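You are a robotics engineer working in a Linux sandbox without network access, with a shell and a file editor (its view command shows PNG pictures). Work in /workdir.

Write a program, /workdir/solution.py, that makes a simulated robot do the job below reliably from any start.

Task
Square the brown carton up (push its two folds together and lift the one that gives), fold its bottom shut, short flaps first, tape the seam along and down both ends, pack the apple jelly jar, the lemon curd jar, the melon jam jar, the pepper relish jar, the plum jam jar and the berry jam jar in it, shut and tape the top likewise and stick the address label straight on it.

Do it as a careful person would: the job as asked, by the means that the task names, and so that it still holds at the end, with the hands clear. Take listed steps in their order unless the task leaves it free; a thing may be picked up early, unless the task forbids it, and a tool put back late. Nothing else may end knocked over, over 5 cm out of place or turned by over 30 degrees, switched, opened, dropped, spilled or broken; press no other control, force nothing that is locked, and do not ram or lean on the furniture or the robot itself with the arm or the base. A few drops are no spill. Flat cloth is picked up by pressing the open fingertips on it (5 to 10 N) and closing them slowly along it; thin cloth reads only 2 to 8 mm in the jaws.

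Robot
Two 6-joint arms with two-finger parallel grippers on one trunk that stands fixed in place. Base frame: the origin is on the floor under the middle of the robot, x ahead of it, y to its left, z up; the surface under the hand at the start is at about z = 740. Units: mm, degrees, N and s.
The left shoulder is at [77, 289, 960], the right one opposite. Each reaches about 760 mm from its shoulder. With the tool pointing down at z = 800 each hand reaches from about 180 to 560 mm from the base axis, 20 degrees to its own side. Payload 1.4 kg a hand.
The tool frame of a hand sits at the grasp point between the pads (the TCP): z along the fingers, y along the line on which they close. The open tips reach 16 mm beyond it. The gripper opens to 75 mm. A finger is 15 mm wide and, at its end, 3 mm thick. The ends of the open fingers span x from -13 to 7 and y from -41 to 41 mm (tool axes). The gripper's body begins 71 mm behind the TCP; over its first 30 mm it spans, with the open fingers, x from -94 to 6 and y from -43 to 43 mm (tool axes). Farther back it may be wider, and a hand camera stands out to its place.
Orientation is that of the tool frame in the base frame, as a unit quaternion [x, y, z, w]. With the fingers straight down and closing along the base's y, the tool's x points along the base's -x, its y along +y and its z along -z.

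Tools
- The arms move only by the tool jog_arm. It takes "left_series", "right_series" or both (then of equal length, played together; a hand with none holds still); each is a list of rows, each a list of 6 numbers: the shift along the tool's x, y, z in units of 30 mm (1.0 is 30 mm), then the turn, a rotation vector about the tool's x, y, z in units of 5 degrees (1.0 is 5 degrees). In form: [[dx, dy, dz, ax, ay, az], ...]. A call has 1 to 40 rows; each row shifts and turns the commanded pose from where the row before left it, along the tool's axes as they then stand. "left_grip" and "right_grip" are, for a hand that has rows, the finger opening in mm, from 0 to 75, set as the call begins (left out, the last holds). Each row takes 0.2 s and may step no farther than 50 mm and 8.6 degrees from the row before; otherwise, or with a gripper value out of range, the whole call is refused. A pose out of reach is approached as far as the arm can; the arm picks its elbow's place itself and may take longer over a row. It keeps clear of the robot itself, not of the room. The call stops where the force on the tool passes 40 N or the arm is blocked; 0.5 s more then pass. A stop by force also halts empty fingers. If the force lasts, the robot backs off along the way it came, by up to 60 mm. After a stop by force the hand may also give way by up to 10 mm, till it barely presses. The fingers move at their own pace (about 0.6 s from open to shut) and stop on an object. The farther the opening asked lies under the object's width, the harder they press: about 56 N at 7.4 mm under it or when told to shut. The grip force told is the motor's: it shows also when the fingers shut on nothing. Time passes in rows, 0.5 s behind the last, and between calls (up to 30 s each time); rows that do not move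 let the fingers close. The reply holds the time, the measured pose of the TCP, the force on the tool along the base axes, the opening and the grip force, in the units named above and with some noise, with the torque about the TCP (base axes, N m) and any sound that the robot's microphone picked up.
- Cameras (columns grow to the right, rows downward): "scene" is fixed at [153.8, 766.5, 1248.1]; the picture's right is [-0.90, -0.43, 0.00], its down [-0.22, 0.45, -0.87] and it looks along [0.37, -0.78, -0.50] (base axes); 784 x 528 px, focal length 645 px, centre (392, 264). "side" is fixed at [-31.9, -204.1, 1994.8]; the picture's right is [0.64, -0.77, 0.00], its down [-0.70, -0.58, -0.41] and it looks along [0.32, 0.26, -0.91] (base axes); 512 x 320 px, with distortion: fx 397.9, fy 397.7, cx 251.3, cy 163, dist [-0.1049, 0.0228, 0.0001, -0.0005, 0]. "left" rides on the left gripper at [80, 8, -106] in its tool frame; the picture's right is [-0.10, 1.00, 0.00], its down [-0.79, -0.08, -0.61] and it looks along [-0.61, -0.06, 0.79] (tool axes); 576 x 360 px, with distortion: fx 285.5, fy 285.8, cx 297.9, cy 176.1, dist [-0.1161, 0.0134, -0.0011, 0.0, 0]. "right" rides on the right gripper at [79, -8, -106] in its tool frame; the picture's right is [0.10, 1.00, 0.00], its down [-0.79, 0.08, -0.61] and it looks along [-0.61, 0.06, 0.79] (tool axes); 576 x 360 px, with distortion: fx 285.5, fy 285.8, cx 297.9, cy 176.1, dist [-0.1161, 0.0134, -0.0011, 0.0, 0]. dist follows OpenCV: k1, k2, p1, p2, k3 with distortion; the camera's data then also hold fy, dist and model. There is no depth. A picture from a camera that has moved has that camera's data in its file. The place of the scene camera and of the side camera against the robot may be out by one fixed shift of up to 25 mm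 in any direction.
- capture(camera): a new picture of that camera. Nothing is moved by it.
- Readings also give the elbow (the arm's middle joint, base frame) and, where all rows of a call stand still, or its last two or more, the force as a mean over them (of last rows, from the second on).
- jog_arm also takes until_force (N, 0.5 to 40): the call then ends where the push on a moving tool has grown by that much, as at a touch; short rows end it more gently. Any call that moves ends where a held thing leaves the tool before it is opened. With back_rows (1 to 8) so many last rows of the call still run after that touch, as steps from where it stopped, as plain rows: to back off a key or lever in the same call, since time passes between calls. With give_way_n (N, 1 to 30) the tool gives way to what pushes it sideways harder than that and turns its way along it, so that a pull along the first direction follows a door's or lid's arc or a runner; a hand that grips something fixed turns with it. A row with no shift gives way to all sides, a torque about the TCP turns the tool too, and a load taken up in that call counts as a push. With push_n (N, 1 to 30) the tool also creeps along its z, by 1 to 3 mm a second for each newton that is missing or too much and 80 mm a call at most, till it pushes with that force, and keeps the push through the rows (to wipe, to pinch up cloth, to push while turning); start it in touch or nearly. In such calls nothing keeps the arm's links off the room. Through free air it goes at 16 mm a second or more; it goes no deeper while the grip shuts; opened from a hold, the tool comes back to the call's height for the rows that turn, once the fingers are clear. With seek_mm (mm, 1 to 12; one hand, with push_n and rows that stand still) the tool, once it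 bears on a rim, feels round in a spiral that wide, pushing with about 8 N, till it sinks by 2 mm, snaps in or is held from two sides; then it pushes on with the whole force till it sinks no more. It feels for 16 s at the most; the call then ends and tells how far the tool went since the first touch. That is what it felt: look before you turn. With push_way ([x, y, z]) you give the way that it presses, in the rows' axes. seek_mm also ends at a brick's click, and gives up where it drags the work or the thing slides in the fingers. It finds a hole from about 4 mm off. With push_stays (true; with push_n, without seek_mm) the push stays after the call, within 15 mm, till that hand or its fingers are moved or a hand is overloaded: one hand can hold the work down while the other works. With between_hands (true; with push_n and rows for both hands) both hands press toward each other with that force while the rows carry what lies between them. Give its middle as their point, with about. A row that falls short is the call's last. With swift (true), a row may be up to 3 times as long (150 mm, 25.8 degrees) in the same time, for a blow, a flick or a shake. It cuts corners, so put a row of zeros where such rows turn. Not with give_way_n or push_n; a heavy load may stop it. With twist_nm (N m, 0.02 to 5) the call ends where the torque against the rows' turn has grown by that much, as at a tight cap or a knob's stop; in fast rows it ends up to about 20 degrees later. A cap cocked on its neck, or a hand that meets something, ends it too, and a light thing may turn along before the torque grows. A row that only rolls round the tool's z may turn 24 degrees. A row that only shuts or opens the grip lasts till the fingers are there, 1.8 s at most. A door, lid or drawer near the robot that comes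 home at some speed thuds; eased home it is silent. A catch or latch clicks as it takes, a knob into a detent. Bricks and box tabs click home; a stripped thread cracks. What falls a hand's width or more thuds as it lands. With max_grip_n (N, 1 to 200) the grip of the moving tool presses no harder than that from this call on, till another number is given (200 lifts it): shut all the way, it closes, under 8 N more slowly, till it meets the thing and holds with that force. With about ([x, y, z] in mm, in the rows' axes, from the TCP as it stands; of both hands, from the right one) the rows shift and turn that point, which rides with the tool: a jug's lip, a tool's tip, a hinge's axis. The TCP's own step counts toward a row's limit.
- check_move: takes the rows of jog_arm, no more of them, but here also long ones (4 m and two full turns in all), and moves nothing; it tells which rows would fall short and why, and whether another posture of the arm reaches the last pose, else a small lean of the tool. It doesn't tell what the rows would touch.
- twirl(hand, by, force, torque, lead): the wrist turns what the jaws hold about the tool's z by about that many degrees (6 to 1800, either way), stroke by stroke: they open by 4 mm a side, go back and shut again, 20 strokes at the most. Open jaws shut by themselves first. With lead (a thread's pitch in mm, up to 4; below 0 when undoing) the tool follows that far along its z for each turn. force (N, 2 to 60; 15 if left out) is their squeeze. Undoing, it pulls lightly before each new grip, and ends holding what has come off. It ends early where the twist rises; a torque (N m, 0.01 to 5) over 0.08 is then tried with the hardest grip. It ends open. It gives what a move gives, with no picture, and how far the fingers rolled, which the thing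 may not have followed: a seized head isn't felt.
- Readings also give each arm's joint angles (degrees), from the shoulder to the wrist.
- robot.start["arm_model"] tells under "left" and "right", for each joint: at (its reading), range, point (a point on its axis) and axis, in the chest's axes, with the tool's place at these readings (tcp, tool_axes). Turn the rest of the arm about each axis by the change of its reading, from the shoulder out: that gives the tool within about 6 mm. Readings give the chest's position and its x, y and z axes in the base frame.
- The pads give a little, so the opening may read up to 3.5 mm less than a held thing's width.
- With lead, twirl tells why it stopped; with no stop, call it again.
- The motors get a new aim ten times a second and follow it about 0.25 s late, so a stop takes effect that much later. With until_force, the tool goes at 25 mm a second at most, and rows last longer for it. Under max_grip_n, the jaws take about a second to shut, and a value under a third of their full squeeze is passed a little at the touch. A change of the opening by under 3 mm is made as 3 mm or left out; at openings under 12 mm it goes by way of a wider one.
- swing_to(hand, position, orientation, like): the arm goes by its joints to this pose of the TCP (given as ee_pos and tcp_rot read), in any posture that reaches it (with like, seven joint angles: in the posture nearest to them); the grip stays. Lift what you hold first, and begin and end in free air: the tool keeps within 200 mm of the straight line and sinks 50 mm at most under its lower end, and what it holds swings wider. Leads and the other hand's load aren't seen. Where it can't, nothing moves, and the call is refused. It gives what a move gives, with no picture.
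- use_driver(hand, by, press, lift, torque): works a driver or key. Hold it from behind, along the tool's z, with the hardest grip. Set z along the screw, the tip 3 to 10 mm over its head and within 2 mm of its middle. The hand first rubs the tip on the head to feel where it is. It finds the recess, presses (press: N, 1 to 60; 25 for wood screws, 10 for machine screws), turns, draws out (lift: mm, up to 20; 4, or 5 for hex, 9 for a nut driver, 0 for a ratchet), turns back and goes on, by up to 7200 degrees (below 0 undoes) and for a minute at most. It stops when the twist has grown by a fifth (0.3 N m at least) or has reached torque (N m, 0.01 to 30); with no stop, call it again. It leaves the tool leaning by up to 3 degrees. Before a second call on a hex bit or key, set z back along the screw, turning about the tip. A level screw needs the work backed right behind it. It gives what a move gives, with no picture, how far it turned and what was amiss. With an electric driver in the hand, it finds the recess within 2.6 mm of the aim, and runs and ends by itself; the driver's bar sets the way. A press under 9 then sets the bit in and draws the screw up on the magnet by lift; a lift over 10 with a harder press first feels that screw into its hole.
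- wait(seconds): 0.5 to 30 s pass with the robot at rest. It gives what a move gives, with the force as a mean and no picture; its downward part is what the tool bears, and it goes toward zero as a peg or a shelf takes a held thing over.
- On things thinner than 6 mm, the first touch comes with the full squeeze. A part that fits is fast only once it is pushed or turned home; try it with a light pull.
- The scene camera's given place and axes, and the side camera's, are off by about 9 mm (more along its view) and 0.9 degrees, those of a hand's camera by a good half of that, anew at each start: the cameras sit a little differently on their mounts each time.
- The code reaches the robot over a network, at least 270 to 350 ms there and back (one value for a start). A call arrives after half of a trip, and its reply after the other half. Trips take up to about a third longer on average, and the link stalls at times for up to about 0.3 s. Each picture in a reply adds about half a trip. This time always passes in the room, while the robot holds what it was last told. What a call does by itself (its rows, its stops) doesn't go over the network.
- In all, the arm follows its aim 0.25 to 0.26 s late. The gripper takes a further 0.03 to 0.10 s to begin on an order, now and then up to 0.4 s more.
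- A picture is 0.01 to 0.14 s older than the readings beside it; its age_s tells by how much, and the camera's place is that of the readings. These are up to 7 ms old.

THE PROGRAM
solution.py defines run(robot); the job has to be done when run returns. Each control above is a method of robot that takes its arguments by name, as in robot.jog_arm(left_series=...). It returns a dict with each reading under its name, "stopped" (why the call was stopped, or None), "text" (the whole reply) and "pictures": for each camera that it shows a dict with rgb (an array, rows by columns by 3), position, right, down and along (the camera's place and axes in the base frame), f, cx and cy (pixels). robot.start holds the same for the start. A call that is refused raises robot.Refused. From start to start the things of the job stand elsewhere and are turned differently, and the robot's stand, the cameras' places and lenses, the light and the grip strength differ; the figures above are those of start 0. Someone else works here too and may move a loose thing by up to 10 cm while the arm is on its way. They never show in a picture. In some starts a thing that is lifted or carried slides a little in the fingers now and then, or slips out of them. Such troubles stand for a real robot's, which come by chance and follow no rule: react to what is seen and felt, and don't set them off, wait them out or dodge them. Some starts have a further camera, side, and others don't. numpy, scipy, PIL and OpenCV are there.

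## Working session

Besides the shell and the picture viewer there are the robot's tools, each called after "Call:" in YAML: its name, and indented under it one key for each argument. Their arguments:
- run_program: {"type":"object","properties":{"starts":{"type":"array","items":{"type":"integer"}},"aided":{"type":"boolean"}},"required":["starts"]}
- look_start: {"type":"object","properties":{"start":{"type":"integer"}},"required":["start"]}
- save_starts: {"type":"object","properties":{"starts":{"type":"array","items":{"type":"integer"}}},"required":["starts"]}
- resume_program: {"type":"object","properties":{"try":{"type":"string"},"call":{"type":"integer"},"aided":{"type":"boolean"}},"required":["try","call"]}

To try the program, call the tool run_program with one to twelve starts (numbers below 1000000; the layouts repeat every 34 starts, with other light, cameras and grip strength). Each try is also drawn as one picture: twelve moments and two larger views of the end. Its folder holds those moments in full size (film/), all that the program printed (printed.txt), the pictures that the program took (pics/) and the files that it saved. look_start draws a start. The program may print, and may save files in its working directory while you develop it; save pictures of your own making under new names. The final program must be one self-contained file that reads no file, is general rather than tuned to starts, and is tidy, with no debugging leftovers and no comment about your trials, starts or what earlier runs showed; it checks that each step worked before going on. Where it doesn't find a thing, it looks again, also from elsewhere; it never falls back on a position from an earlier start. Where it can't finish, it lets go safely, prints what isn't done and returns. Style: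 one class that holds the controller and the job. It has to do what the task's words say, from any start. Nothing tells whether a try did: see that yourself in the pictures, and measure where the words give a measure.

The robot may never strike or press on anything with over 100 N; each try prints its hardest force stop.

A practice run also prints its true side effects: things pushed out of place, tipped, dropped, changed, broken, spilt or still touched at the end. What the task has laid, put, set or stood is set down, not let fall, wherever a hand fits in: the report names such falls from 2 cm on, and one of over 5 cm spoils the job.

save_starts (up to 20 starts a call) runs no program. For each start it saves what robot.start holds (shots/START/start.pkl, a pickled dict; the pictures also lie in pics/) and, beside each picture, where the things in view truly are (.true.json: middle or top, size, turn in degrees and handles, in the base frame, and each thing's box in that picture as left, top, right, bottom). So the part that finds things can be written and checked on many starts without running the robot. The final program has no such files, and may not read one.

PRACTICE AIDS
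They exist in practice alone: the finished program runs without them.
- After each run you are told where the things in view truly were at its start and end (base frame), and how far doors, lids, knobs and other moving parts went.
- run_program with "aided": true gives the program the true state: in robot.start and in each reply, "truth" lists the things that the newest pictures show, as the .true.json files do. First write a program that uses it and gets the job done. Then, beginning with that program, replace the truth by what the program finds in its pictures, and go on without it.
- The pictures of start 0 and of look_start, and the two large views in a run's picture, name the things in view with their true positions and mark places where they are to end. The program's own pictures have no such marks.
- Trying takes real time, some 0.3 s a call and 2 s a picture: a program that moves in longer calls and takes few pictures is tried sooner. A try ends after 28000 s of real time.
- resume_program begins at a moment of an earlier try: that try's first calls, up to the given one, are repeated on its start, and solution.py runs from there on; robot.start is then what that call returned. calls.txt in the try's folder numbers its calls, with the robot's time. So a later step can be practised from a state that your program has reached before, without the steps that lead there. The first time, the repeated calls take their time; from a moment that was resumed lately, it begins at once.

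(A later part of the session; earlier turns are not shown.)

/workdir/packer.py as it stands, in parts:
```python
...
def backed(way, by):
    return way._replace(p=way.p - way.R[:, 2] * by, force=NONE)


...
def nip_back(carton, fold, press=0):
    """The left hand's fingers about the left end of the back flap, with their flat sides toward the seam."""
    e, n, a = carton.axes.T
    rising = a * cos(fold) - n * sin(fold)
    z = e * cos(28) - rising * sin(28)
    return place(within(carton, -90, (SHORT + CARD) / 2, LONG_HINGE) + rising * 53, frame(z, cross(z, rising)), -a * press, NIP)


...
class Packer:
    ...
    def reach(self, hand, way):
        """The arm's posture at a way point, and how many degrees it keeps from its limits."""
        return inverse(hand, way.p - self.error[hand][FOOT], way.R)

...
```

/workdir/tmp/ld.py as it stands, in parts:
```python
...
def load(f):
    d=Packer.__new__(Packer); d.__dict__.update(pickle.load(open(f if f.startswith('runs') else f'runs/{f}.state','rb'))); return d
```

```bash
cd /workdir && cat src/70_shutting*.py src/80_job*.py
```

```text
    # ------------------------------------------------------------ folding the flaps

    def nip(self, hand, way):
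        self.travel(hand, backed(way, 45), grip=32, exact=True)
        self.go(hand, way, step=8)
        self.take(hand, "carton's flap", (0.7, 5))

    def fold_short_flap(self, flap):
        """One hand holds the front flap; the other pushes the carton square and the short flap well in."""
        hand, holder = HANDS[flap], HANDS[1 - flap]
        self.track("right", *(self.carton._replace(corner=corner) for corner in (45, 60, 75, 88) if abs(corner - self.carton.corner) > 8))
        self.park(hand)
        self.nip(holder, nip_front(holder, self.carton))
        if goal := self.better_place(self.shutting_ease):
            self.tow(holder, goal)
        square = sheared(self.carton, 90)

        def pushing(corner, fold, push=0, squaring=0, off=0):
            """With two fingertips on it, the flap and its wall stay in line with the hand."""
            return on_flap(sheared(square, corner), flap, fold, np.interp(fold, (0, 90), (45, 24)), 62,
                           np.interp(fold, (30, 60), (-16, 0)), off, push, -square.axes[:, 0] * squaring)
        first = min(self.carton.corner, 90)
        self.travel(hand, pushing(first, 0, off=30), grip=48, exact=True)
        self.carton = sheared(square, max(first, 72))
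        self.go(hand, pushing(first, 0, 1), pushing(max(first, 65), 4, 2), pushing(max(first, 78), 8, 2.5), step=6)
        self.go(hand, pushing(90, 15, 3), pushing(90, 30, 3.5), step=3)
        self.go(hand, pushing(90, 50, 4), pushing(90, 70, 4, 1), step=5)
        for squaring in (2, 4, 0, 5.5, -2):
            self.go(hand, pushing(90, 82, 4, squaring), pushing(90, 100, 4, squaring), step=6)
            reached = self.miss(hand)[2] < 10 and np.linalg.norm(self.miss(hand)) < 18
            if reached:
                self.go(hand, pushing(90, 112, 4, 1), pushing(90, 124, 4), step=6)
                break
        self.go(hand, *(pushing(90, fold) for fold in (100, 85, 70, 50, 30)), pushing(90, 20, off=30), step=8)
        self.release(holder, 32)
        self.go(holder, backed(self.way[holder], 50))
        self.carton = folded(square, flap, 66) if reached else self.carton
        self.require(reached, "a short flap does not go down")

    def hold_short_flaps(self):
        """The left hand presses the left flap down, and the right one's open fingers take over both short flaps."""
        carton = self.carton
        holding = [on_flap(carton, LEFT, fold, 64, 30, 15, off, push, slant=20)
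                   for fold, off, push in ((45, 25, 0), (60, 0, 0), (80, 0, 3), (90, 0, 5))]
        self.travel("left", holding[0], grip=0, exact=True)
        self.go("left", *holding[1:], step=6)
        self.travel("right", on_short_flaps(carton, 80, 18), grip=75)
        self.go("right", on_short_flaps(carton, 50, 15), exact=True)
        self.go("right", *(on_short_flaps(carton, *stage) for stage in ((24, 9, 1), (13, 4, 2.5), (3, 0, 4))), step=5)
        self.carton = folded(folded(carton, LEFT, 85), RIGHT, 85)
        self.go("left", self.shifted("left", (0, 10, 15)), self.shifted("left", (0, 70, 45)), step=10)

    def fold_front_flap(self):
        """While the left hand holds the carton, the right one leaves the short flaps and pushes the front flap down."""
        carton, hold, (e, n, _) = self.carton, self.way["left"], self.carton.axes.T

        def pushing(fold, push=0, off=0):
            return on_flap(carton, FRONT, fold, np.interp(fold, (0, 90), (35, 22)), 62, -30, off, push)
        self.go("right", on_short_flaps(carton, 20), on_short_flaps(carton, 105, 15))
        self.go("right", raised(pushing(0, off=22), 38), pushing(0, off=22), grip=50, exact=True)

        def push(*stages, more=1.0):
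            """Harder pushes come with a pull that squares the carton, which frees the short flaps' edges."""
            ways = [pushing(*stage) for stage in stages]
            ways = [way._replace(force=way.force * more + e * (more - 1) * 4) for way in ways]
            self.move({"right": ways, "left": [hold._replace(force=hold.force - 0.8 * way.force * (1, 1, 0)) for way in ways]}, step=6)
            return self.miss("right") @ n > -17 and self.miss("right")[2] < 10
        for more in (1, 1.4, 1.9):
            if push((0, 1), (8, 3), (18, 5.5), (30, 7), (42, 6.5), more=more) and push((65, 8), (80, 8), (92, 9)):
                break
            push((30, 0, 12), (5, 0, 15))
        else:
            raise self.Failed("the front flap does not go down")
        push((70, 2), (45,), (40, 0, 25))
        self.carton = folded(carton, FRONT, 49)

    def fold_long_flaps(self):
        """The left hand turns the back flap over the short ones and holds the carton by it, till
        the right one has folded the front flap and holds both shut."""
        self.shift(self.shutting_ease, 2)
        front, back = np.maximum(self.carton.upper[FRONT:], 6)
        if front < 25:
            self.hold_short_flaps()
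        self.nip("left", nip_back(self.carton, back))
        self.go("left", *(nip_back(self.carton, fold, fold / 28) for fold in np.linspace(back, 75, 7)), nip_back(self.carton, 86, 7), step=6)
        self.carton = folded(self.carton, BACK, 45)
        if front < 25:
            self.fold_front_flap()
        self.carton = folded(self.carton, BACK, 86)
        self.track("right")
        carton = self.carton
        self.travel("right", raised(on_long_flaps(carton, 45), 28), grip=44, exact=True)
        self.go("right", *(on_long_flaps(carton, *stage) for stage in ((48, 0), (58, 3), (66, 6), (74, 8))), step=5)
        self.go("left", nip_back(carton, 75))
        self.release("left", 14)
        self.go("left", backed(self.way["left"], 50))
        self.go("right", on_long_flaps(carton, 82, 11), on_long_flaps(carton, 90, 14), step=5)
        self.carton = carton._replace(upper=vec(89, 89, 50, 50))
        self.require(abs(self.miss("right")[2] - 6) < 8 and np.linalg.norm(self.miss("right")) < 26, "the long flaps do not go down")

    # ------------------------------------------------------------ taping

    def take_gun(self, grasp):
        self.approach("left", "gun", lambda gun: raised(on_gun(gun, grasp), 75), 75)
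        way = on_gun(self.places["gun"], grasp)
        self.go("left", raised(way, 45), way, step=10, exact=True)
        self.take("left", "gun", (17, 27), 3.8, grasp.R.T @ (vec(20, 0, GUN_MIDDLE) - grasp.p),
                  moved(GUN_BALLS, -grasp.R.T @ grasp.p, grasp.R.T))
        self.go("left", raised(way, 20), step=8)

    def put_gun(self, gun, grasp):
        way = on_gun(gun, grasp)
        self.bring_down("left", way)
        self.places["gun"] = gun
        self.release("left", WIDE)
        self.go("left", raised(way, 75))

    def move_gun(self, goal):
        """Lay the gun in another place, held as suits both places."""
        room = self.room("left", 75, ["gun", "table"])
        self.park("right")
        grasp = max(GUN_CARRIES, key=lambda grasp: min(10, room(*(raised(on_gun(gun, grasp), up) for up in (0, 75)
                                                                  for gun in (self.places["gun"], goal)))))
        self.take_gun(grasp)
        self.put_gun(goal, grasp)

    def ready_gun(self):
        """See that the gun lies where the left hand can take it the way it is used, away from the carton."""
        self.seek("left", "gun")
        if self.gun_home is None:
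            self.gun_home = self.places["gun"]
        room, edge = self.room("left", 75, ["gun", "table"]), self.places["table edge"][0]
        hub = vec(*self.gun_home[:2], 0) + rz(self.gun_home[2]) @ HUB
        beside = np.vstack([moved(hand_balls("left", 50), *clasp("left", vec(390, -20, 815), 0, roll, 30)[:2]) for roll in (-30, 60)])

        def merit(gun):
            ways = [raised(on_gun(gun, grasp), up) for grasp in (GUN_CARRIES[0], GUN_USE) for up in (0, 75)]
            blocks = placed_blocks(KINDS["gun"].solid, vec(*gun[:2], 0), rz(gun[2]))
            return min(room(*ways), self.room_for(blocks, ["gun"]), 12) + min(block_gap(beside, stacked(blocks)), CLEAR) / 10
        guns = [vec(*(vec(x, y, 0) - rz(yaw) @ HUB)[:2], yaw) for x, y, yaw in
                product(np.arange(edge + 70, 580, 30), hub[1] - np.arange(0, 100, 30), range(-100, -19, 10))]
        gun = max(guns, key=lambda gun: merit(gun) - np.linalg.norm(gun - self.gun_home) / 200)
        if merit(self.places["gun"]) < merit(gun) - 6:
            self.move_gun(gun)

    def return_gun(self):
        for _ in range(3):
            self.seek("left", "gun")
            off = self.places["gun"] - self.gun_home
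            if np.linalg.norm(off[:2]) < 22 and abs(wrap(off[2])) < 12:
                return
            self.move_gun(self.gun_home)
        raise self.Failed("the gun does not go back to its place")

    def roll_on_top(self, start, end, step):
        """Press the roller on the seam and draw it along; gives how much lower than thought the seam ended."""
        carton = self.carton
        sunk = self.feel({"left": rolling(carton, start, ON_TOP, 18, -3 * Z)})["left"]
        self.require(abs(sunk) < 15, "the gun did not come down on the seam")
        self.go("left", *(rolling(carton, along, ON_TOP - sunk, 18, -5.5 * Z) for along in (start, end)), step=step)
        lower = sunk - self.miss("left")[2]
        self.go("left", rolling(carton, end - 4, ON_TOP - sunk + 2, 18))
        return np.clip(lower, -6, 9)

    def roll_on_end(self, hand, heights, slope, hold):
        """Press the roller on the end wall at that hand's side and draw it along, while the right hand
        holds the carton. False if the roller did not bear on the wall."""
        carton, side = self.carton, SIDE[hand]

        def press(up, push, deeper=0):
            way = rolling(carton, -side * (ON_END - deeper), up, slope, X * side * push)
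            self.move({"left": [way], "right": [hold._replace(force=hold.force - way.force / 2)]}, step=2.7)
            return side * self.miss("left") @ carton.axes[:, 0]
        deeper, push = np.clip(press(heights[0], 1.5), 0, 8), 4.2 + self.weight() / 10
        bears = press(heights[0], push, deeper) < 16
        if bears:
            press(heights[1], push, deeper)
        press(heights[1] if bears else heights[0], 0, deeper)
        return bears

    def tack(self):
        """A short strip of tape keeps the long flaps shut when the right hand leaves them."""
        if not self.way["right"].force.any():
            self.ready_gun()
            self.fold_long_flaps()
        self.take_gun(GUN_USE)
        carton = self.carton
        self.travel("left", rolling(carton, -220, 110, 15))
        self.go("left", rolling(carton, -150, 105, 18), rolling(carton, -20, 88, 18), exact=True)
        self.heard()
        self.roll_on_top(-20, -88, 4)
        self.go("left", rolling(carton, -110, 80, 18), rolling(carton, -240, 90, 15), step=8)
        self.require(len(self.heard("rip")) > 1, "the tape does not stick")
        self.go("right", on_long_flaps(carton, 90), raised(on_long_flaps(carton, 90), 70), step=8)
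        self.carton = carton._replace(upper=np.full(4, 90.0))

    def tape(self):
        """One strip up the right end, along the seam and down the left end. Tape rips off
        the roll for as long as it sticks, and snaps where the strip ends."""
        if self.holding:
            self.track("right")
        else:
            self.ready_gun()
            self.shift(self.shutting_ease, 2)
            self.take_gun(GUN_USE)
        carton = self.carton
        self.travel("right", on_front_edge(carton, 25), grip=0, exact=True)
        sunk = self.feel({"right": on_front_edge(carton, 0, -3 * Z)})["right"]
        self.require(abs(sunk) < 12, "the hand did not come down on the carton")
        hold = on_front_edge(carton, -sunk, (self.weight() / 5 - 11.3) * Z)
        self.go("right", hold)
        self.go("left", *(rolling(carton, *stage) for stage in ((-150, 100, 15, NONE, 15), (0, 95, 15, NONE, 15), (140, 84, 20),
                                                                (140, 55, 16), (136, 2, 15))), exact=True)
        self.heard()
        sticks = self.roll_on_end("right", (2, 42 if self.packed else 35), 15, hold) and self.heard("rip", "snap")[-2:] == ["rip"] * 2
        if not self.packed:  # the empty carton turns a little under that push
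            carton = self.carton = changed(carton, np.r_[-1, 1.5, 1.5, np.zeros(5)])
        self.go("left", rolling(carton, 128, 74, 17), rolling(carton, 100, 74, 18), step=5)
        lower, along_seam = self.roll_on_top(97, -88, 5.5), []
        for up in (36 - lower, 27 - lower):
            self.go("left", rolling(carton, -105, 75, 25), rolling(carton, -130, 70, 40), rolling(carton, -132, up, 50), step=5, exact=True)
            along_seam += self.heard("rip", "snap")
            if bears := self.roll_on_end("left", (up, -lower), 50, hold):
                break
        self.note("tape", sticks, along_seam, bears, self.sounds)
        sticks = sticks and len(along_seam) > 3 and "snap" not in along_seam and bears and self.heard("rip", "snap")[:2] == ["rip"] * 2
        self.go("left", rolling(carton, -230, 30, 30), rolling(carton, -260, 110, 15), step=10)
        self.go("right", on_front_edge(carton, 0), on_front_edge(carton, 60), step=8)
        self.park("right")
        self.put_gun(self.places["gun"], GUN_USE)
        self.require(sticks, "the tape does not stick all along")

    # ------------------------------------------------------------ the job

    def steps(self):
        def shutting(end):
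            return [(f"fold the {end}'s right flap", lambda: self.fold_short_flap(RIGHT)),
                    (f"fold the {end}'s left flap", lambda: self.fold_short_flap(LEFT)),
                    (f"fold the {end}'s long flaps", self.fold_long_flaps),
                    (f"tack the {end}", self.tack),
                    (f"tape the {end}", self.tape)]
        return [("find the things", self.survey),
                ("move the jars aside", self.clear_table),
                ("square the carton up", self.square_up),
                ("stand the carton up", self.stand_up),
                ("lay the tape gun ready", self.ready_gun),
                *shutting("bottom"),
                ("tip the carton over", self.tip_over),
                ("set the carton upright", self.set_upright),
                ("pack the jars", self.pack),
                *shutting("top"),
                ("put the tape gun back", self.return_gun),
                ("make room for the label", self.make_room_for_label),
                ("stick the label on", self.stick_label),
                ("draw the hands back", lambda: self.park(*HANDS))]

    def put_back(self):
        """After a trouble, take a jar or the gun back to where it was; if it has slipped out, note where."""
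        for hand in HANDS:
            self.anchor(hand)
        if self.holding in ("gun", *JAR_HUES):
            hand, way, width = self.taken
            self.rest(hand)
            if abs(self.opening(hand) - width) < 4:
                self.rise(hand)
                self.bring_down(hand, way)
            else:
                self.places[self.holding] = vec(*self.point(hand, self.load[hand][1])[:2], self.places[self.holding][2])

    def withdraw(self):
        """Let go and take both hands away."""
        for hand in HANDS:
            self.release(hand, min(self.opening(hand) + 12, WIDE))
            if np.linalg.norm(self.way[hand].p - self.parking[hand].p) > 30:
                ways = [way for way in (backed(self.way[hand], 45), raised(backed(self.way[hand], 45), 35)) if self.reach(hand, way)[1] > 2]
                with suppress(self.Failed):
                    self.go(hand, self.way[hand], *ways, step=10)
                if np.linalg.norm(self.miss(hand)) > 20:
                    self.anchor(hand)
        self.park(*HANDS)

    def work(self):
        """Do the steps in turn, each with a few tries; tell what is left if one cannot be done."""
        steps, troubles = self.steps(), []
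        while steps and len(troubles) < 8:
            try:
                if troubles:
                    self.put_back()
                    self.withdraw()
                steps[0][1]()
                steps, troubles = steps[1:], []
            except (self.Failed, self.robot.Refused) as trouble:
                self.note("TROUBLE", steps[0][0], trouble)
                troubles.append(trouble)
        if steps:
            print(f"Stopped: {troubles[-1]}. Not done: " + "; ".join(text for text, _ in steps) + ".")
            for wind_up in (self.put_back, self.withdraw):
                with suppress(self.Failed, self.robot.Refused):
                    wind_up()


def run(robot):
    Packer(robot).work()
```

```bash
cd /workdir && sed -n 1,200p src/10_geometry*.py | head -120; cat dev.py | head -120
```

```text
"""Erect a flat carton, tape its bottom, pack six jars in it, tape its top and label it."""
import re
from collections import namedtuple
from contextlib import suppress
from functools import lru_cache, partial
from itertools import product, takewhile

import cv2
import numpy as np
from scipy import ndimage
from scipy.optimize import least_squares
from scipy.sparse.csgraph import dijkstra
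from scipy.spatial.distance import cdist
from scipy.spatial.transform import Rotation

# ---------------------------------------------------------------- the robot (mm, degrees, N)

HANDS = ("left", "right")
OTHER = {"left": "right", "right": "left"}
SIDE = {"left": 1, "right": -1}
LOW = np.array([-148.0, -88, 2, -88, 2, -118])
HIGH = np.array([173.0, 118, 175, 88, 178, 118])
UPPER_ARM, WRIST_LINK = 264.0, 74.0
FOREARM = np.array([245.0, 0, 60])
HAND_OFFSET = np.array([44.0, 0, 166.3])
FLANGE = np.array([[0.0, 0, 1], [0, 1, 0], [-1, 0, 0]])
GIVE = np.degrees(1 / np.array([80.0, 80, 80, 10, 10, 10]))  # servo give, degrees per N m
FRICTION = np.array([0.35, 0.9, 1.0, 1.0, 0.65, 0.6])  # how far a joint rests short of its aim
# What the motors do not read: the links' give to a push and to their weight, in degrees per N m,
# and the gears' play, which goes with the load or else against the motion.
FLEX = np.array([0.09, 0.08, 0.08, 0.2, 0.2, 0.2])
SAG = np.array([0, 0.03, 0, 0.26, 0, 0])
LASH = np.array([0, 0.15, 0.15, 0.13, 0.14, 0.09])
PLAY = np.array([0.15, 0.06, 0.01, 0.01, 0.06, 0.07])
LINK_MASS = (1.4, 1.0, 0.45, 0.4, 0.7)
WIDE = 75  # the widest opening
TIP = np.array([-3.0, 0, 16])
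DOWN = np.diag([-1.0, 1, -1])
X, Y, Z = np.eye(3)
NONE = np.zeros(3)

# A point of a path: the TCP's pose, and the force that the hand exerts at a point of the tool.
Way = namedtuple("Way", "p R force at", defaults=(NONE, TIP))


def vec(*values):
    return np.array(values, float)


def unit(v):
    v = np.asarray(v, float)
    return v / np.linalg.norm(v, axis=-1, keepdims=True)


def cross(a, b):
    return np.array([a[1] * b[2] - a[2] * b[1], a[2] * b[0] - a[0] * b[2], a[0] * b[1] - a[1] * b[0]])


def cos(angle):
    return np.cos(np.radians(angle))


def sin(angle):
    return np.sin(np.radians(angle))


def atan(y, x):
    return np.degrees(np.arctan2(y, x))


def wrap(angle, period=360):
    return (angle + period / 2) % period - period / 2


def rx(angle):
    c, s = cos(angle), sin(angle)
    return np.array([[1, 0, 0], [0, c, -s], [0, s, c]])


def ry(angle):
    c, s = cos(angle), sin(angle)
    return np.array([[c, 0, s], [0, 1, 0], [-s, 0, c]])


def rz(angle):
    c, s = cos(angle), sin(angle)
    return np.array([[c, -s, 0], [s, c, 0], [0, 0, 1]])


def turn(rotation_vector):
    return cv2.Rodrigues(np.radians(np.asarray(rotation_vector, float)))[0]


def turn_of(R):
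    return np.degrees(Rotation.from_matrix(R).as_rotvec())


def frame(z, y):
    """The axes whose z is given and whose y is as near as may be to the given one."""
    z = unit(z)
    y = unit(y - z * (z @ y))
    return np.column_stack([cross(y, z), y, z])


def lean(azimuth, tilt, roll=0):
    """The axes of a tool that points down, tilted toward an azimuth, with its camera behind it."""
    return rz(azimuth) @ ry(-tilt) @ DOWN @ rz(roll)


def place(point, R, force=NONE, at=TIP):
    """The way point that brings the tool's point `at` to `point`."""
    at = np.asarray(at, float)
    return Way(np.asarray(point, float) - R @ at, R, np.asarray(force, float), at)


def blend(a, b, t):
    """Between two way points, with the second one's tool point on a straight line."""
    R = a.R @ turn(turn_of(a.R.T @ b.R) * t)
    point = (1 - t) * (a.p + a.R @ b.at) + t * (b.p + b.R @ b.at)
    return place(point, R, (1 - t) * a.force + t * b.force, b.at)
"""Development harness: logs, compares with the truth (aided runs), saves states and views."""
import os; os.environ.setdefault("OMP_NUM_THREADS","1"); os.environ.setdefault("OPENBLAS_NUM_THREADS","1")
import sys,glob,pickle,os,time,traceback; sys.path.insert(0,'/workdir')
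from packer import *
import packer; cv2.setNumThreads(1)
np.set_printoptions(precision=1,suppress=True,linewidth=220)
LOG=None; T0=time.time()
def log(*a):
    global LOG
    if LOG is None: LOG=open('log.txt','w')
    print(*[round(float(x),2) if isinstance(x,(float,np.floating)) else x for x in a],file=LOG,flush=True)
def parts(th,fl):
    e,n,a=np.eye(3); s=cos(th)*e+sin(th)*n; si=sin(th)*e-cos(th)*n
    W={'front':(105*e,n,89,51.5),'back':(105*e+150*s,-n,89,51.5),'left':(75*s,si,85,47.5),'right':(210*e+75*s,-si,85,47.5)}
    o={}
    for k,(c,inn,far,h) in W.items():
        o['brown carton'+('' if k=='front' else f' {k} wall')]=c
        for end,sg in(('bottom',1),('top',-1)):
            nm=f'brown carton {k} {end} flap'; f=fl.get(nm,0); o[nm]=c+sg*a*(h+(far-h)*cos(f))+inn*(far-h)*sin(f)
    return o
def tube(F):
    """centre, frame (e,n,a), corner from fresh truth"""
    th=[t['now'] if 'back' not in k else 180-t['now'] for k,t in F.items() if k.endswith(' wall')]
    if not th: return None
    th=np.mean(th); P=parts(th,{k:t['now'] for k,t in F.items() if 'flap' in k}); ks=[k for k in P if k in F]
    if len(ks)<3: return None
    A=np.array([P[k] for k in ks]); B=np.array([F[k]['centre'] for k in ks],float)
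    R=Rotation.align_vectors(B-B.mean(0),A-A.mean(0))[0].as_matrix(); o=B.mean(0)-R@A.mean(0)
    return o+R@vec(105+75*cos(th),75*sin(th),0),R,th
def true_places(T):
    P={k:vec(*T[k+' jar']['centre'][:2],0) for k in JAR_HUES if k+' jar' in T}
    if 'red tape gun' in T: P['gun']=vec(*T['red tape gun']['centre'][:2],T['red tape gun']['yaw'])
    if 'address label' in T: P['label']=vec(*T['address label']['centre'][:2],wrap(T['address label']['yaw']+90))
    if 'brown carton' in T:
        c=T['brown carton']; P['flat']=np.r_[np.array(c['centre'][:2])+rz(c['yaw'])[:2,0]*75,wrap(c['yaw']+90)]
    return P
class Counter:
    def __init__(s,robot): s.r=robot; s.n=0; s.T={}; s.F={}; s.moved=True; s.clock=0
    def __getattr__(s,k):
        f=getattr(s.r,k)
        if k in('start','Refused'): return f
        def g(*a,**kw):
            s.n+=1; r=f(*a,**kw); s.clock=r.get('clock',s.clock)
            if k!='capture': s.moved=True
            else:
                if s.moved: s.F={}
                s.moved=False
                for t in r.get('truth') or []: s.T[t['name']]=s.F[t['name']]=t
            ex=[l for l in r['text'].split('\n') if l and not l.startswith(('clock','left_','right_','chest','left joints','right joints','stops so far','stopped in'))] if k!='capture' else []
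            if ex or r.get('stopped'): log('   !!',s.n,(r.get('stopped') or '')[:120],ex)
            return r
        return g
class Stop(Exception): pass
class Dev(Packer):
    sounds=[]; verbose=False; upto=None; strict=False; gauge=NONE; index=0
    def __init__(s,robot,state=None,**options):
        robot=Counter(robot)
        if robot.start['clock']>5:
            def off(f):
                d=pickle.load(open(f,'rb')); r=d['reading']
                return abs(d.get('clock',r['clock'])-robot.start['clock'])+sum(np.abs(np.subtract(r[h+'_ee_pos'],robot.start[h+'_ee_pos'])).sum() for h in HANDS)
            n=os.getcwd().split('_start')[1]
            f=min([f for f in glob.glob(f'/workdir/runs/*_start{n}/*.state') if int(f.split('/')[3][:3])>82],key=off); log('resumed',f,off(f)); state=f[14:-6]
        if state:
            s.__dict__.update(pickle.load(open('/workdir/runs/'+state+'.state','rb'))); robot.n=s.calls; robot.T=s.T; s.robot=robot
        else: super().__init__(robot)
        s.options=options; s.seen=[]
    def note(s,*w):
        log('  ',s.robot.n,*w)
        if w[0]=='TROUBLE':
            log('     at',[f'{f.name}:{f.lineno}' for f in traceback.extract_tb(w[2].__traceback__) if f.filename.endswith('packer.py')][1:])
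            s.tell('trouble')
            if s.options.get('strict'): raise Stop()
    def ours(s,p):
        "a true place in the program's frame"
        return rz(s.gauge[2])@(vec(*p[:2],0)-(450,0,0))+(450+s.gauge[0],s.gauge[1],0)+Z*p[2]
    def true_carton(s):
        t=tube(s.robot.F)
        if not t: return None
        c,R,th=t; return s.ours(c),rz(s.gauge[2])@R,th,{''.join(w[0] for w in k[13:].split())[:2]:round(t['now'],1) for k,t in sorted(s.robot.F.items()) if 'flap' in k}
    def tell(s,tag,capture=True):
        if capture: s.robot.capture(camera='scene')
        t=s.true_carton()
        if t:
            c,R,th,fl=t; tilt=np.degrees(np.arccos(min(1,np.abs(R[2]).max())))
            log('   T',tag,c,f'yaw {atan(R[0,0],-R[1,0]):.1f} tilt {tilt:.0f} corner {th:.1f}',*[f'{k}={v}' for k,v in fl.items()])
        if s.packed and t:
            J={k[:3]:R.T@(s.ours(vec(*s.robot.F[k+' jar']['centre']))-c) for k in s.packed if k+' jar' in s.robot.F}
            if J: log('   J',*[f'{k}{np.round(v*(1,-1,-1) if R[2,2]<0 else v)}' for k,v in J.items()])
    def survey(s):
        super().survey(); P=true_places(s.robot.T); ks=[k for k in P if k in s.places]
        def res(g): s.gauge=g; return np.concatenate([(s.ours(P[k])-s.places[k])[:2] for k in ks])
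        if ks:
            s.gauge=least_squares(res,NONE,loss='soft_l1').x
            log('gauge',s.gauge,*[f'{k[:3]}{s.off(k,P[k])}' for k in ks])
        log({k:v for k,v in s.places.items() if k not in JAR_HUES})
    def off(s,k,p):
        d=s.places[k]-s.ours(p); return np.r_[d[:2],0 if k in JAR_HUES else wrap(d[2]-s.gauge[2])]
    def look(s,*c):
        v=super().look(*c); s.seen=(s.seen+v)[-6:]; return v
    def locate(s,name,views,reach):
        before=s.places[name]; ok=super().locate(name,views,reach); P=true_places(s.robot.F)
        log('  ',s.robot.n,'locate',name,reach,ok,s.places[name],'moved',s.places[name]-before,'err',s.off(name,P[name]) if name in P else None)
        return ok
    def find(s,name,views,*a,**k):
        ok=super().find(name,views,*a,**k); return ok
    def track(s,hand,*others):
        s.seen=[]; guess=(s.carton,*others)
        try: super().track(hand,*others)
        finally:
            c=s.carton; log('   E',s.robot.n,'track',c.centre,f'yaw {heading(c):.1f} corner {c.corner:.0f}',c.upper); s.tell('track',False)
            pickle.dump(dict(views=[v._replace(tones={}) for v in s.seen],guess=guess,result=c,truth=s.true_carton()),open(f'track{s.robot.n:03d}.pkl','wb'))
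        s.save(f'{s.index}_{s.robot.n}')
    def feel(s,ways,tries=2):
        d=super().feel(ways,tries); log('  ',s.robot.n,'feel',{h:round(float(x),1) for h,x in d.items()}); return d
    def take(s,hand,name,*a,**k):
        try: super().take(hand,name,*a,**k)
        finally: log('  ',s.robot.n,'take',hand,name,s.opening(hand),'miss',s.miss(hand))
    def play(s,aims,*a,**k):
        if time.time()-T0>s.options.get('limit',4500): log('TIME LIMIT'); raise Stop()
```

```bash
cd /workdir && grep -n -B8 "TROUBLE" runs/128_start89/log.txt | cut -c1-200 | head -50; cat tmp/ld.py; cat > tmp/chk.py <<'E'
import sys,glob; sys.path.insert(0,'/workdir'); sys.path.insert(0,'/workdir/tmp')
from ld import *
for f in sorted(glob.glob('/workdir/runs/128_start*/7.state')+glob.glob('/workdir/runs/128_start*/15.state')):
    s=load(f[14:-6]); c=s.carton
    print(f[14:-6],c.centre,c.upper,[round(min(s.reach('left',w)[1] for w in (nip_back(c,a),backed(nip_back(c,a),45))),1) for a in (-12,-6,0,6,40,75)])
E
python tmp/chk.py
```

```text
355-       273 fold_short_flap:1946 r [391.4 -70.7 933.5] miss [ -8.7 -12.8  21.4] op 47.2
356-       274 fold_short_flap:1946 r [391.5 -70.  933. ] miss [ -8.6 -12.   20.9] op 47.2
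357-       275 fold_short_flap:1946 r [391.3 -69.7 932.9] miss [ -8.8 -11.7  20.8] op 47.2
358-       276 fold_short_flap:1946 r [393.  -65.1 933.6] miss [-7.1 -7.1 21.5] op 47.2
359-       277 fold_short_flap:1946 r [393.9 -65.5 933.4] miss [-6.2 -7.5 21.3] op 47.2
360-       278 fold_short_flap:1951 r [ 381.4 -137.   979.1] miss [-0.9 -1.4 -6.5] op 47.6
361-       279 release:1558 l [328.9  32.1 972.7] miss [ 3.7 -3.2 -1.3] op 31.6
362-       280 fold_short_flap:1953 l [ 327.    62.6 1015.3] miss [ 1.2  0.1 -0.6] op 31.6
363:   280 TROUBLE fold the bottom's right flap a short flap does not go down
--
431-       339 hold_short_flaps:1964 r [361.7 -58.2 995.9] miss [-0.8  0.5 -0.1] op 74.8
432-       340 hold_short_flaps:1965 r [364.  -55.1 965.9] miss [ 1.5  0.5 -0.1] op 74.8
433-       341 hold_short_flaps:1966 r [361.2 -46.3 911.9] miss [-1.  -5.7 -7.1] op 75.0
434-       342 hold_short_flaps:1968 l [399.3 106.3 966. ] miss [-0.4  0.  -2. ] op 0.0
435-       343 nip:1921 l [453.8  89.9 990.1] miss [-0.6 -0.7 -1.6] op 32.0
436-       344 nip:1922 l [454.8  50.5 975.8] miss [-2.5 -0.4  5.1] op 31.8
437-       345 take:1551 l [455.9  49.  972.8] miss [-1.4 -1.9  2.1] op 0.0
438-   345 take left carton's flap 0.0 miss [-1.4 -1.9  2.1]
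439:   345 TROUBLE fold the bottom's long flaps the left hand missed the carton's flap
--
459-       364 hold_short_flaps:1965 r [365.1 -56.4 962.2] miss [ 0.8 -0.6 -3.8] op 74.8
460-       365 hold_short_flaps:1965 r [363.4 -56.2 965. ] miss [-0.9 -0.5 -1. ] op 74.8
461-       366 hold_short_flaps:1966 r [363.6 -47.1 912.6] miss [-0.8 -6.3 -6.4] op 75.0
462-       367 hold_short_flaps:1968 l [404.4 105.3 966. ] miss [ 0.4  0.2 -2. ] op 0.0
463-       368 nip:1921 l [460.1  88.1 990.4] miss [-0.1  0.2 -1.3] op 32.0
464-       369 nip:1922 l [459.5  47.2 976.6] miss [-2.4 -0.9  5.9] op 31.8
465-       370 take:1551 l [460.8  46.9 972.9] miss [-1.  -1.2  2.2] op 0.0
466-   370 take left carton's flap 0.0 miss [-1.  -1.2  2.2]
467:   370 TROUBLE fold the bottom's long flaps the left hand missed the carton's flap
--
490-       392 hold_short_flaps:1966 r [364.3 -46.1 912.2] miss [-1.3 -6.  -6.8] op 75.0
491-       393 hold_short_flaps:1968 l [410.  106.5 966.4] miss [ 1.4  2.6 -1.6] op 0.0
492-       394 nip:1921 l [467.9  86.6 990.5] miss [ 0.7  2.6 -1.2] op 32.0
493-       395 nip:1921 l [467.5  86.4 990.7] miss [ 0.3  2.4 -1. ] op 32.0
494-       396 nip:1921 l [467.2  84.2 992.7] miss [0.1 0.2 1. ] op 32.0
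495-       397 nip:1922 l [465.5  44.  978.6] miss [-1.6 -0.2  7.9] op 31.8
496-       398 take:1551 l [466.5  42.9 976. ] miss [-0.6 -1.3  5.3] op 0.0
497-   398 take left carton's flap 0.0 miss [-0.6 -1.3  5.3]
498:   398 TROUBLE fold the bottom's long flaps the left hand missed the carton's flap
--
532-       429 hold_short_flaps:1965 r [361.7 -53.9 964.8] miss [-0.4 -1.3 -1.2] op 75.0
533-       430 hold_short_flaps:1966 r [358.9 -45.6 910.4] miss [-2.6 -8.  -8.6] op 75.0
534-       431 hold_short_flaps:1968 l [395.7 110.8 966.2] miss [-0.1  0.7 -1.8] op 0.0
535-       432 nip:1921 l [449.3  96.9 989.6] miss [-0.2  0.5 -2.1] op 32.0
536-       433 nip:1921 l [449.  97. 990.] miss [-0.4  0.6 -1.7] op 32.0
537-       434 nip:1922 l [450.8  56.5 974.8] miss [-2.8 -0.3  4.1] op 31.8
538-       435 take:1551 l [452.2  55.8 972.9] miss [-1.3 -1.   2.2] op 0.0
539-   435 take left carton's flap 0.0 miss [-1.3 -1.   2.2]
540:   435 TROUBLE fold the bottom's long flaps the left hand missed the carton's flap
--
import sys,pickle,glob; sys.path.insert(0,'/workdir')
from packer import *
np.set_printoptions(precision=0,suppress=True,linewidth=200)
def load(f):
    d=Packer.__new__(Packer); d.__dict__.update(pickle.load(open(f if f.startswith('runs') else f'runs/{f}.state','rb'))); return d
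128_start69/15 [426.  50. 794.] [66. 65.  1.  1.] [np.float64(-4.9), np.float64(5.3), np.float64(14.6), np.float64(23.6), np.float64(20.8), np.float64(15.4)]
128_start69/7 [413. -29. 866.] [66. 66.  1. -2.] [np.float64(6.3), np.float64(6.2), np.float64(6.3), np.float64(6.7), np.float64(12.2), np.float64(19.0)]
128_start70/15 [414.  61. 794.] [66. 66.  1.  1.] [np.float64(-5.0), np.float64(3.9), np.float64(12.4), np.float64(20.6), np.float64(19.8), np.float64(12.5)]
128_start70/7 [422. -19. 866.] [66. 66.  1. -1.] [np.float64(0.3), np.float64(10.9), np.float64(18.1), np.float64(18.1), np.float64(20.0), np.float64(24.8)]
128_start72/15 [401.  60. 794.] [66. 66.  5. -0.] [np.float64(0.3), np.float64(9.1), np.float64(17.5), np.float64(25.8), np.float64(20.4), np.float64(13.6)]
128_start72/7 [417. -24. 866.] [66. 66. -2. -1.] [np.float64(2.0), np.float64(13.1), np.float64(15.5), np.float64(15.5), np.float64(18.2), np.float64(24.6)]
128_start73/15 [402.  63. 794.] [66. 66.  2.  0.] [np.float64(-0.6), np.float64(8.2), np.float64(16.7), np.float64(25.0), np.float64(20.2), np.float64(13.7)]
128_start73/7 [432. -47. 866.] [66. 66. -1.  2.] [np.float64(1.3), np.float64(1.5), np.float64(1.8), np.float64(2.5), np.float64(9.7), np.float64(19.6)]
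128_start75/15 [402.  69. 794.] [66. 66.  0.  2.] [np.float64(-4.2), np.float64(4.6), np.float64(12.9), np.float64(21.0), np.float64(19.8), np.float64(12.2)]
128_start75/7 [384. -14. 866.] [66. 66.  1. -1.] [np.float64(10.0), np.float64(9.7), np.float64(9.7), np.float64(9.9), np.float64(14.2), np.float64(16.0)]
128_start77/15 [414.  61. 794.] [66. 65.  0.  3.] [np.float64(-0.8), np.float64(8.2), np.float64(16.8), np.float64(25.3), np.float64(20.5), np.float64(14.6)]
128_start77/7 [435. -37. 866.] [66. 66.  1.  3.] [np.float64(7.5), np.float64(7.4), np.float64(7.5), np.float64(7.8), np.float64(13.0), np.float64(23.0)]
128_start78/15 [423.  52. 794.] [66. 66.  0. -1.] [np.float64(-3.9), np.float64(6.3), np.float64(15.6), np.float64(24.7), np.float64(20.9), np.float64(15.8)]
128_start78/7 [419. -34. 866.] [66. 66. -2. -1.] [np.float64(9.5), np.float64(9.3), np.float64(9.4), np.float64(9.6), np.float64(14.1), np.float64(22.3)]
128_start80/15 [416.  45. 794.] [66. 66. -1.  3.] [np.float64(3.4), np.float64(12.7), np.float64(21.6), np.float64(25.9), np.float64(21.6), np.float64(12.5)]
128_start80/7 [381. -17. 866.] [66. 66. -1. -3.] [np.float64(12.4), np.float64(12.2), np.float64(12.1), np.float64(12.2), np.float64(15.7), np.float64(17.3)]
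128_start85/15 [403.  66. 794.] [66. 66.  2.  2.] [np.float64(-0.5), np.float64(7.9), np.float64(16.0), np.float64(24.0), np.float64(20.0), np.float64(12.9)]
128_start85/7 [376. -55. 866.] [66. 66. -1.  3.] [np.float64(-4.0), np.float64(-3.7), np.float64(-3.1), np.float64(-2.3), np.float64(6.5), np.float64(11.0)]
128_start86/15 [423.  47. 794.] [66. 66.  2.  0.] [np.float64(5.3), np.float64(14.8), np.float64(24.0), np.float64(25.9), np.float64(22.1), np.float64(11.3)]
128_start86/7 [425. -56. 866.] [66. 66.  1.  2.] [np.float64(4.0), np.float64(4.0), np.float64(4.2), np.float64(4.7), np.float64(11.1), np.float64(21.2)]
128_start88/15 [402.  64. 794.] [66. 66.  1. -1.] [np.float64(-0.9), np.float64(7.7), np.float64(15.9), np.float64(24.0), np.float64(20.0), np.float64(12.9)]
128_start88/7 [406. -14. 866.] [66. 66.  1. -1.] [np.float64(5.8), np.float64(15.5), np.float64(16.9), np.float64(16.9), np.float64(19.2), np.float64(21.7)]
128_start89/7 [385. -37. 866.] [66. 66. -0. -9.] [np.float64(4.4), np.float64(4.3), np.float64(4.5), np.float64(4.9), np.float64(11.0), np.float64(16.0)]
```

```bash
cd /workdir && cat src/50_seeing*.py src/55_watching*.py
```

```text
    # ------------------------------------------------------------ seeing

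    def view_of(self, camera, picture):
        """A picture as a view; a hand's camera is placed by the arm's joints."""
        rgb, f, centre = rectified(picture, self.gains[camera])
        p, R = camera_pose(picture)
        arms = np.vstack([self.arm_now(hand) for hand in HANDS])
        if camera in HANDS:
            seat, seat_axes = self.seat[camera]
            state = self.links(camera, inverse(camera, p - R @ seat_axes.T @ seat, R @ seat_axes.T)[0])
        else:
            state = (p, R)
        view = self.located(View(camera, rgb, p, R, f, centre, arms, state, {}), self.error)
        if camera in HANDS:
            own = moved(self.balls(camera), *true_pose(camera, state, self.error[camera]))
            arms = np.vstack([own, self.arm_now(OTHER[camera])])
        return view._replace(arms=arms[np.linalg.norm(arms[:, :3] - view.p, axis=1) > arms[:, 3] + 32])

    def located(self, view, error):
        """A view with its camera where the errors put it."""
        if view.camera in HANDS:
            (p, R), (seat, seat_axes) = true_pose(view.camera, view.state, error[view.camera]), self.seat[view.camera]
            mount = error[view.camera][MOUNT]
            return view._replace(p=p + R @ (seat + mount[:3]), R=R @ turn(mount[3:]) @ seat_axes)
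        (p, R), off = view.state, error[view.camera]
        return view._replace(p=p + off[:3], R=turn(off[3:]) @ R)

    def look(self, *cameras):
        return [self.view_of(c, self.robot.capture(camera=c)["pictures"][c]) for c in cameras]

    def viewpoints(self, hand, target, distances):
        """Free way points from which a hand's camera sees a target past the fingers, with their postures."""
        seat, seat_axes = self.seat[hand]
        sight, clearance = seat_axes @ unit(vec(0, -0.2, 1)), self.clearance(hand)
        for azimuth, tilt, roll, distance in product(range(-180, 180, 20), (0.01, 15, 30, 45), range(-180, 180, 30), distances):
            R = lean(azimuth, tilt, roll)
            way = Way(target - R @ (seat + sight * distance), R)
            if (R @ sight)[2] < -0.65:
                q, margin = self.reach(hand, way)
                if margin > 8 and clearance(q) > CLEAR:
                    yield way, q

    def park(self, *hands):
        for hand in hands:
            self.travel(hand, self.parking[hand])

    def choose_parking(self, scene):
        """Places for idle hands from which they hide little of the table from the scene camera."""
        spots = vec(*product(range(300, 601, 50), range(-200, 301, 50), (760, 860)))
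        for hand in HANDS:
            ways = [Way(shoulder(hand) + rz(azimuth * SIDE[hand]) @ vec(out, 0, up), lean(azimuth * SIDE[hand], tilt))
                    for azimuth in (10, 30, 50, 75) for out, up, tilt in ((260, 30, 0), (300, 110, 25), (320, 220, 55))]
            seen = [visible(scene._replace(arms=self.arm(hand, self.reach(hand, way)[0], self.balls(hand))), spots).mean()
                    for way in ways]
            self.parking[hand] = ways[np.argmax(seen + np.linspace(0.05, 0, len(ways)))]

    def tour(self, hand, target, count):
        """Pictures of a target from postures that differ as much as may be."""
        ways, postures = zip(*self.viewpoints(hand, target, (290, 360, 440)))
        postures = np.array(postures) * (1.5, 1.5, 1.5, 1, 1, 0.5)
        chosen = [np.linalg.norm(postures - postures.mean(0), axis=1).argmin()]
        while len(chosen) < count:
            chosen.append(np.linalg.norm(postures[:, None] - postures[chosen], axis=2).min(1).argmax())
        views, last = [], chosen[0]
        while chosen:
            last = chosen.pop(np.linalg.norm(postures[chosen] - postures[last], axis=1).argmin())
            self.travel(hand, ways[last], grip=75)
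            self.rest(hand)
            views += self.look(hand)
        self.park(hand)
        return views

    def inspect(self, hand, target, distance=330, rank=0):
        """A picture of a target, from above if that can be had; rank picks other viewpoints."""
        now = self.posture(hand)
        sight = self.seat[hand][1][:, 2]
        ways = sorted(self.viewpoints(hand, target, (distance, 1.25 * distance, 1.6 * distance)), key=lambda w:
                      np.linalg.norm(w[1] - now) / 2 + 150 * (w[0].R @ sight)[2] + np.linalg.norm(w[0].p - target) / 3)
        if not ways:
            return []
        self.travel(hand, ways[rank * 7 % len(ways)][0])
        self.rest(hand)
        return self.look(hand)

    # ------------------------------------------------------------ finding things

    def candidates(self, name, views, near, reach, step, turns=(0,), count=1):
        """The likeliest places (x, y, yaw) of a thing around a place, each with its score."""
        shape, tone, _ = KINDS[name]
        found = peaks(*search(views, tone, placed(shape, *near),
                              vec(*near[:2], TABLE + 40), reach, step, turns), count)
        return [(near + change, score) for change, score in found]

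    def refined(self, name, views, rough):
        """A thing's place fitted to its edges, how much too high it seems, and the share of the edges that was found."""
        (shape, tone, _), jar = KINDS[name], name in JAR_HUES
        points = placed(shape, *rough).points
        views = sorted(views, key=lambda v: -visible(v, points).mean() * unit(v.p - points[0])[2] / np.linalg.norm(v.p - points[0]))
        values, share = fit(views[:6], tone, lambda v: posed(shape, v[[0, 1, 3]], rz(v[2])), np.r_[rough, 0],
                            (10, 10, 0, 6) if jar else (10, 10, 5, 0), (6, 4, 3), slack=1.5)
        return values[:3], values[3], share

    def find(self, name, views, near, reach, turns=(0,), step=6, least=0.3):
        """Look for a thing in pictures and note its place; False if it is not there."""
        for rough, score in self.candidates(name, views, near, reach, step, turns):
            where, _, share = self.refined(name, views, rough)
            self.note(name, score, share)
            if score > least and share > least / 1.5:
                self.places[name] = slits_to_the_left(views, where) if name == "flat" else where
                return True
        return False

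    def find_jars(self, views, near, reach):
        """Look for jars, told apart by their lids; gives the places of those seen."""
        seen, others = {}, self.obstacles(["table", "clutter", "flat", "carton", "gun", *JAR_HUES])
        for rough, score in self.candidates("apple jelly", views, vec(*near[:2], 0), reach, 4, count=9):
            where, rise, share = self.refined("apple jelly", views, rough)
            lid = colours_at(views, np.vstack([circle(vec(*where[:2], JAR_TOP + rise - down), radius).points
                                               for radius, down in ((21, 0), (24.5, 4))]))
            self.note('jar', score, share)
            if score > 0.2 and share > 0.3 and len(lid) and block_gap(vec([*where[:2], TABLE + 20, 3]), others) > 0:
                votes = {name: hue_share(lid, hue) for name, hue in JAR_HUES.items()}
                name = max(votes, key=votes.get)
                self.note('vote', name, votes[name])
                if votes[name] > 0.45:
                    seen.setdefault(name, where)
        return seen

    # ------------------------------------------------------------ calibrating

    def flat_edges(self, view):
        """The flat carton's edges in a picture whose camera may be some degrees out."""
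        tone, rough = lit_card_tone, self.places["flat"]
        start = [*self.candidates("flat", [view], rough, 70, 10, np.arange(-15, 16, 3)), (rough, 0)][0][0]

        def model(v):
            return posed(FLAT_OUTLINE._replace(points=FLAT_OUTLINE.points - Z * TABLE),
                         vec(v[0], v[1], TABLE + v[3]), turn((v[4], v[5], 0)) @ rz(v[2]))
        values, share = fit([view], tone, model, np.r_[start, NONE], (25, 25, 4, 15, 3, 3), (16, 10, 6, 4, 3), 0)
        return [(view, {"flat": snap(view, tone, model(values), 3)})] if share > 0.5 else []

    def edges_in(self, views, names, reach):
        """For each view the edges near where these things are expected."""
        shapes = {name: placed(KINDS[name].shape, *self.places[name]) for name in names}
        return [(view, {name: snap(self.located(view, self.error), KINDS[name].tone, shapes[name], reach)
                        for name in names}) for view in views]

    def bundle(self, sightings, tips):
        """Fit the errors of arms and cameras, and the things' places, to the edges and fingertips seen."""
        names = list(sightings[0][1])
        start = {**self.error, **{name: self.places[name] for name in names}}
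        ends = np.cumsum([len(part) for part in start.values()])[:-1]

        def misses(values):
            trial = dict(zip(start, np.split(values, ends)))
            points = {name: KINDS[name].shape.points @ rz(trial[name][2]).T + (*trial[name][:2], 0) for name in names}
            out = []
            for view, edges in sightings:
                view = self.located(view, trial)
                out += [misfit(view, points[name], edges[name]) / 3 for name in names]
            for hand, (view, pixels) in tips.items():
                p, R = true_pose(hand, view.state, trial[hand])
                out += [(project(self.located(view, trial), p + FINGERS[:, 0, 1] @ R.T) - pixels).ravel() / 3] * 20
            return np.concatenate(out)
        values = np.concatenate(list(start.values()))
        mean = np.concatenate([part * (name in names) for name, part in start.items()])
        spread = np.concatenate([ARM_SPREAD, ARM_SPREAD, SCENE_SPREAD] + [(90, 90, 20 * (name not in JAR_HUES)) for name in names])
        for scale in (1.5, 0.5, 0.25):
            values = adjust(misses, values, mean, spread, scale, rounds=1)
        for name, part in zip(start, np.split(values, ends)):
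            (self.places if name in names else self.error)[name] = part
        self.way = {hand: Way(*self.pose(hand)) for hand in HANDS}
        return np.mean(np.abs(misses(values)) < 0.5)

    def calibrate(self, views, rough):
        """Find the arms' errors and the flat carton from the hands' pictures of it; gives the fingertips' pixels."""
        found = self.candidates("flat", views[::2], rough, 120, 20, np.arange(-90, 90, 7.5))
        self.require(found, "the flat carton is not to be seen")
        self.places["flat"] = found[0][0]
        tips = {}
        for hand in HANDS:
            own = [view for view in views if view.camera == hand]
            expected = project(own[0]._replace(p=self.seat[hand][0], R=self.seat[hand][1]), FINGERS)
            tips[hand] = own[0], np.array([edges[0, 1] + finger_shift(own, edges) for edges in expected])
        sightings = sum((self.flat_edges(view) for view in views), [])
        self.require(len(sightings) > len(views) / 2, "the flat carton's edges are not clear")
        self.bundle(sightings, tips)
        self.places["flat"] = slits_to_the_left([self.located(view, self.error) for view in views], self.places["flat"])
        self.require(self.bundle(self.edges_in(views, ["flat"], 6), tips) > 0.7, "the pictures of the carton disagree")
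        return tips

    def align_scene(self, scene, names):
        """Shift the scene camera so that it sees things about where the hands found them."""
        scene = self.located(scene, self.error)
        results = [search([scene], KINDS[name].tone, placed(KINDS[name].shape, *self.places[name]),
                          vec(*self.places[name][:2], TABLE), 72, 6) for name in names]
        total = sum(ndimage.maximum_filter(score, (1, 3, 3)) + score for score, _ in results)
        self.error["scene"][:2] -= results[0][1].reshape(-1, 3)[total.argmax(), :2]

    def tours(self):
        """Both hands' pictures of the flat carton, taken while it lay still."""
        for _ in range(3):
            before = self.look("scene")[0]
            found = self.candidates("flat", [before], vec(450, 130, 0), (220, 240), 20, np.arange(-90, 90, 7.5))
            self.require(found, "the flat carton is not to be seen")
            rough = found[0][0]
            views = [view for hand in HANDS for view in self.tour(hand, vec(rough[0], rough[1] + 30 * SIDE[hand] - 30, TABLE), 9)]
            after = self.look("scene")[0]
            spots = vec(*product(range(-240, 241, 4), range(-240, 241, 4), [TABLE + 10])) + (*rough[:2], 0)
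            pixels = project(after, spots[visible(after, spots)])
            if np.mean(abs(tone_at(after, lit_card_tone, pixels) - tone_at(before, lit_card_tone, pixels)) > 0.6) < 0.012:
                return views, after, rough
        raise self.Failed("the carton does not lie still")

    def survey(self):
        """Calibrate arms and cameras and find everything on the table."""
        self.choose_parking(self.view_of("scene", self.robot.start["pictures"]["scene"]))
        self.park(*HANDS)
        views, scene, rough = self.tours()
        tips = self.calibrate(views, rough)
        views = [self.located(view, self.error) for view in views]
        turns = np.arange(-40, 41, 8)
        for rank in range(4):
            for hand, targets in (("right", ((340, -170), (600, -140))), ("left", ((640, 40), (490, 420)))):
                views += sum((self.inspect(hand, vec(*target, TABLE + 40), rank=rank) for target in targets), [])
                self.park(hand)
            self.find("table edge", views, vec(270, 0, 0), (150, 0), least=0.1)
            self.find("leaflet", views, vec(770, 130, 0), (180, 200), turns[2:-2], 14)
            self.find("gun", views, vec(520, 430, 0), (220, 200), turns, 12)
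            self.find("label", views, vec(640, -150, 0), (200, 180), turns, 8)
            self.places.update(self.find_jars(views, (500, -50), 340))
            missing = sorted(KINDS.keys() - self.places.keys() - {"stuck label"})
            if not missing:
                break
        self.require(not missing, "not found: " + ", ".join(missing))
        names = ["flat", "gun", "label", *JAR_HUES]
        self.align_scene(scene, names)
        for reach in (7, 3):
            self.bundle(self.edges_in(views + [scene], names, reach), tips)
        del self.places["clutter"]

    # ------------------------------------------------------------ following things

    def locate(self, name, views, reach):
        """Look for a thing near where it was; False if it is not there."""
        if name in JAR_HUES:
            seen = self.find_jars(views, self.places[name], reach)
            self.places[name] = seen.get(name, self.places[name])
            return name in seen
        turns = np.arange(-8, 9, 4) if reach < 50 else np.arange(-88, 89, 8)
        return self.find(name, views, self.places[name], reach, turns, 6 if reach < 50 else 12)

    def seek(self, hand, name):
        """Find a thing again, from more and more places."""
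        views = []
        for rank in range(4):
            views += self.inspect(hand, vec(*self.places[name][:2], TABLE + 30), rank=rank)
            if any(self.locate(name, views, reach) for reach in (36, 144, 144 + 48 * rank)):
                return
        raise self.Failed(f"cannot find the {name}")

    def glance(self, hand, name):
        """Note a thing's place as seen from where the hand is; False if it is not about where it was
        thought to be. A view from the side tells no distance."""
        before, views = self.places[name], self.look(hand)
        if not self.locate(name, views, 24):
            return False
        sight = unit(vec(*before[:2], JAR_TOP) - views[0].p)
        if -sight[2] < sin(23 if name in JAR_HUES else 50):
            level = unit(sight * (1, 1, 0))
            self.places[name] = self.places[name] - level * (level @ (self.places[name] - before))
        return np.linalg.norm((self.places[name] - before)[:2]) < 12

    def approach(self, hand, name, hover, opening):
        """Bring a hand to hover(place) of a thing, and see that the thing is still in that place."""
        for attempt in range(5):
            before = self.places[name]
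            self.travel(hand, hover(before), grip=opening, exact=True)
            if self.glance(hand, name):
                return
            self.seek(hand, name)
            if attempt and np.linalg.norm((self.places[name] - before)[:2]) < 6:
                return self.travel(hand, hover(self.places[name]), exact=True)
        raise self.Failed(f"the {name} does not stay in its place")

    def fitted(self, views, guess, reach):
        """The carton fitted to its outline in pictures, and the share of the outline that was found."""
        shape, turns = block_shape(carton_blocks(guess)), np.arange(-12, 13, 4) * (1 + reach // 60)
        for shift, _ in peaks(*search(views, card_tone, shape, guess.centre, reach, reach / 6, turns), 1):
            guess = changed(guess, np.r_[shift, np.zeros(5)])
        spread = np.r_[10, 10, 4, 1.5 if guess.corner > 80 else 6, np.where(guess.upper > 0, 8, 4)]
        change, share = fit(views, card_tone, lambda v: block_shape(carton_blocks(changed(guess, v))),
                            np.zeros(8), spread, (14, 9, 6, 4, 3))
        return changed(guess, change), share

    def track(self, hand, *others):
        """Look at the opened carton with a free hand, and note how it stands: about as it is
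        thought to, or as one of the other guesses."""
        views = []
        for rank in range(3):
            views += self.inspect(hand, self.carton.centre, rank=rank) + self.look("scene")[rank > 0:]
            for reach in (36, 120):
                carton, share = max((self.fitted(views, guess, reach) for guess in (self.carton, *others)),
                                    key=lambda result: result[1])
                self.note("carton", reach, share)
                if share > 0.5 - 0.04 * rank:
                    self.carton = carton
                    return
        raise self.Failed("cannot make out how the carton stands")
```

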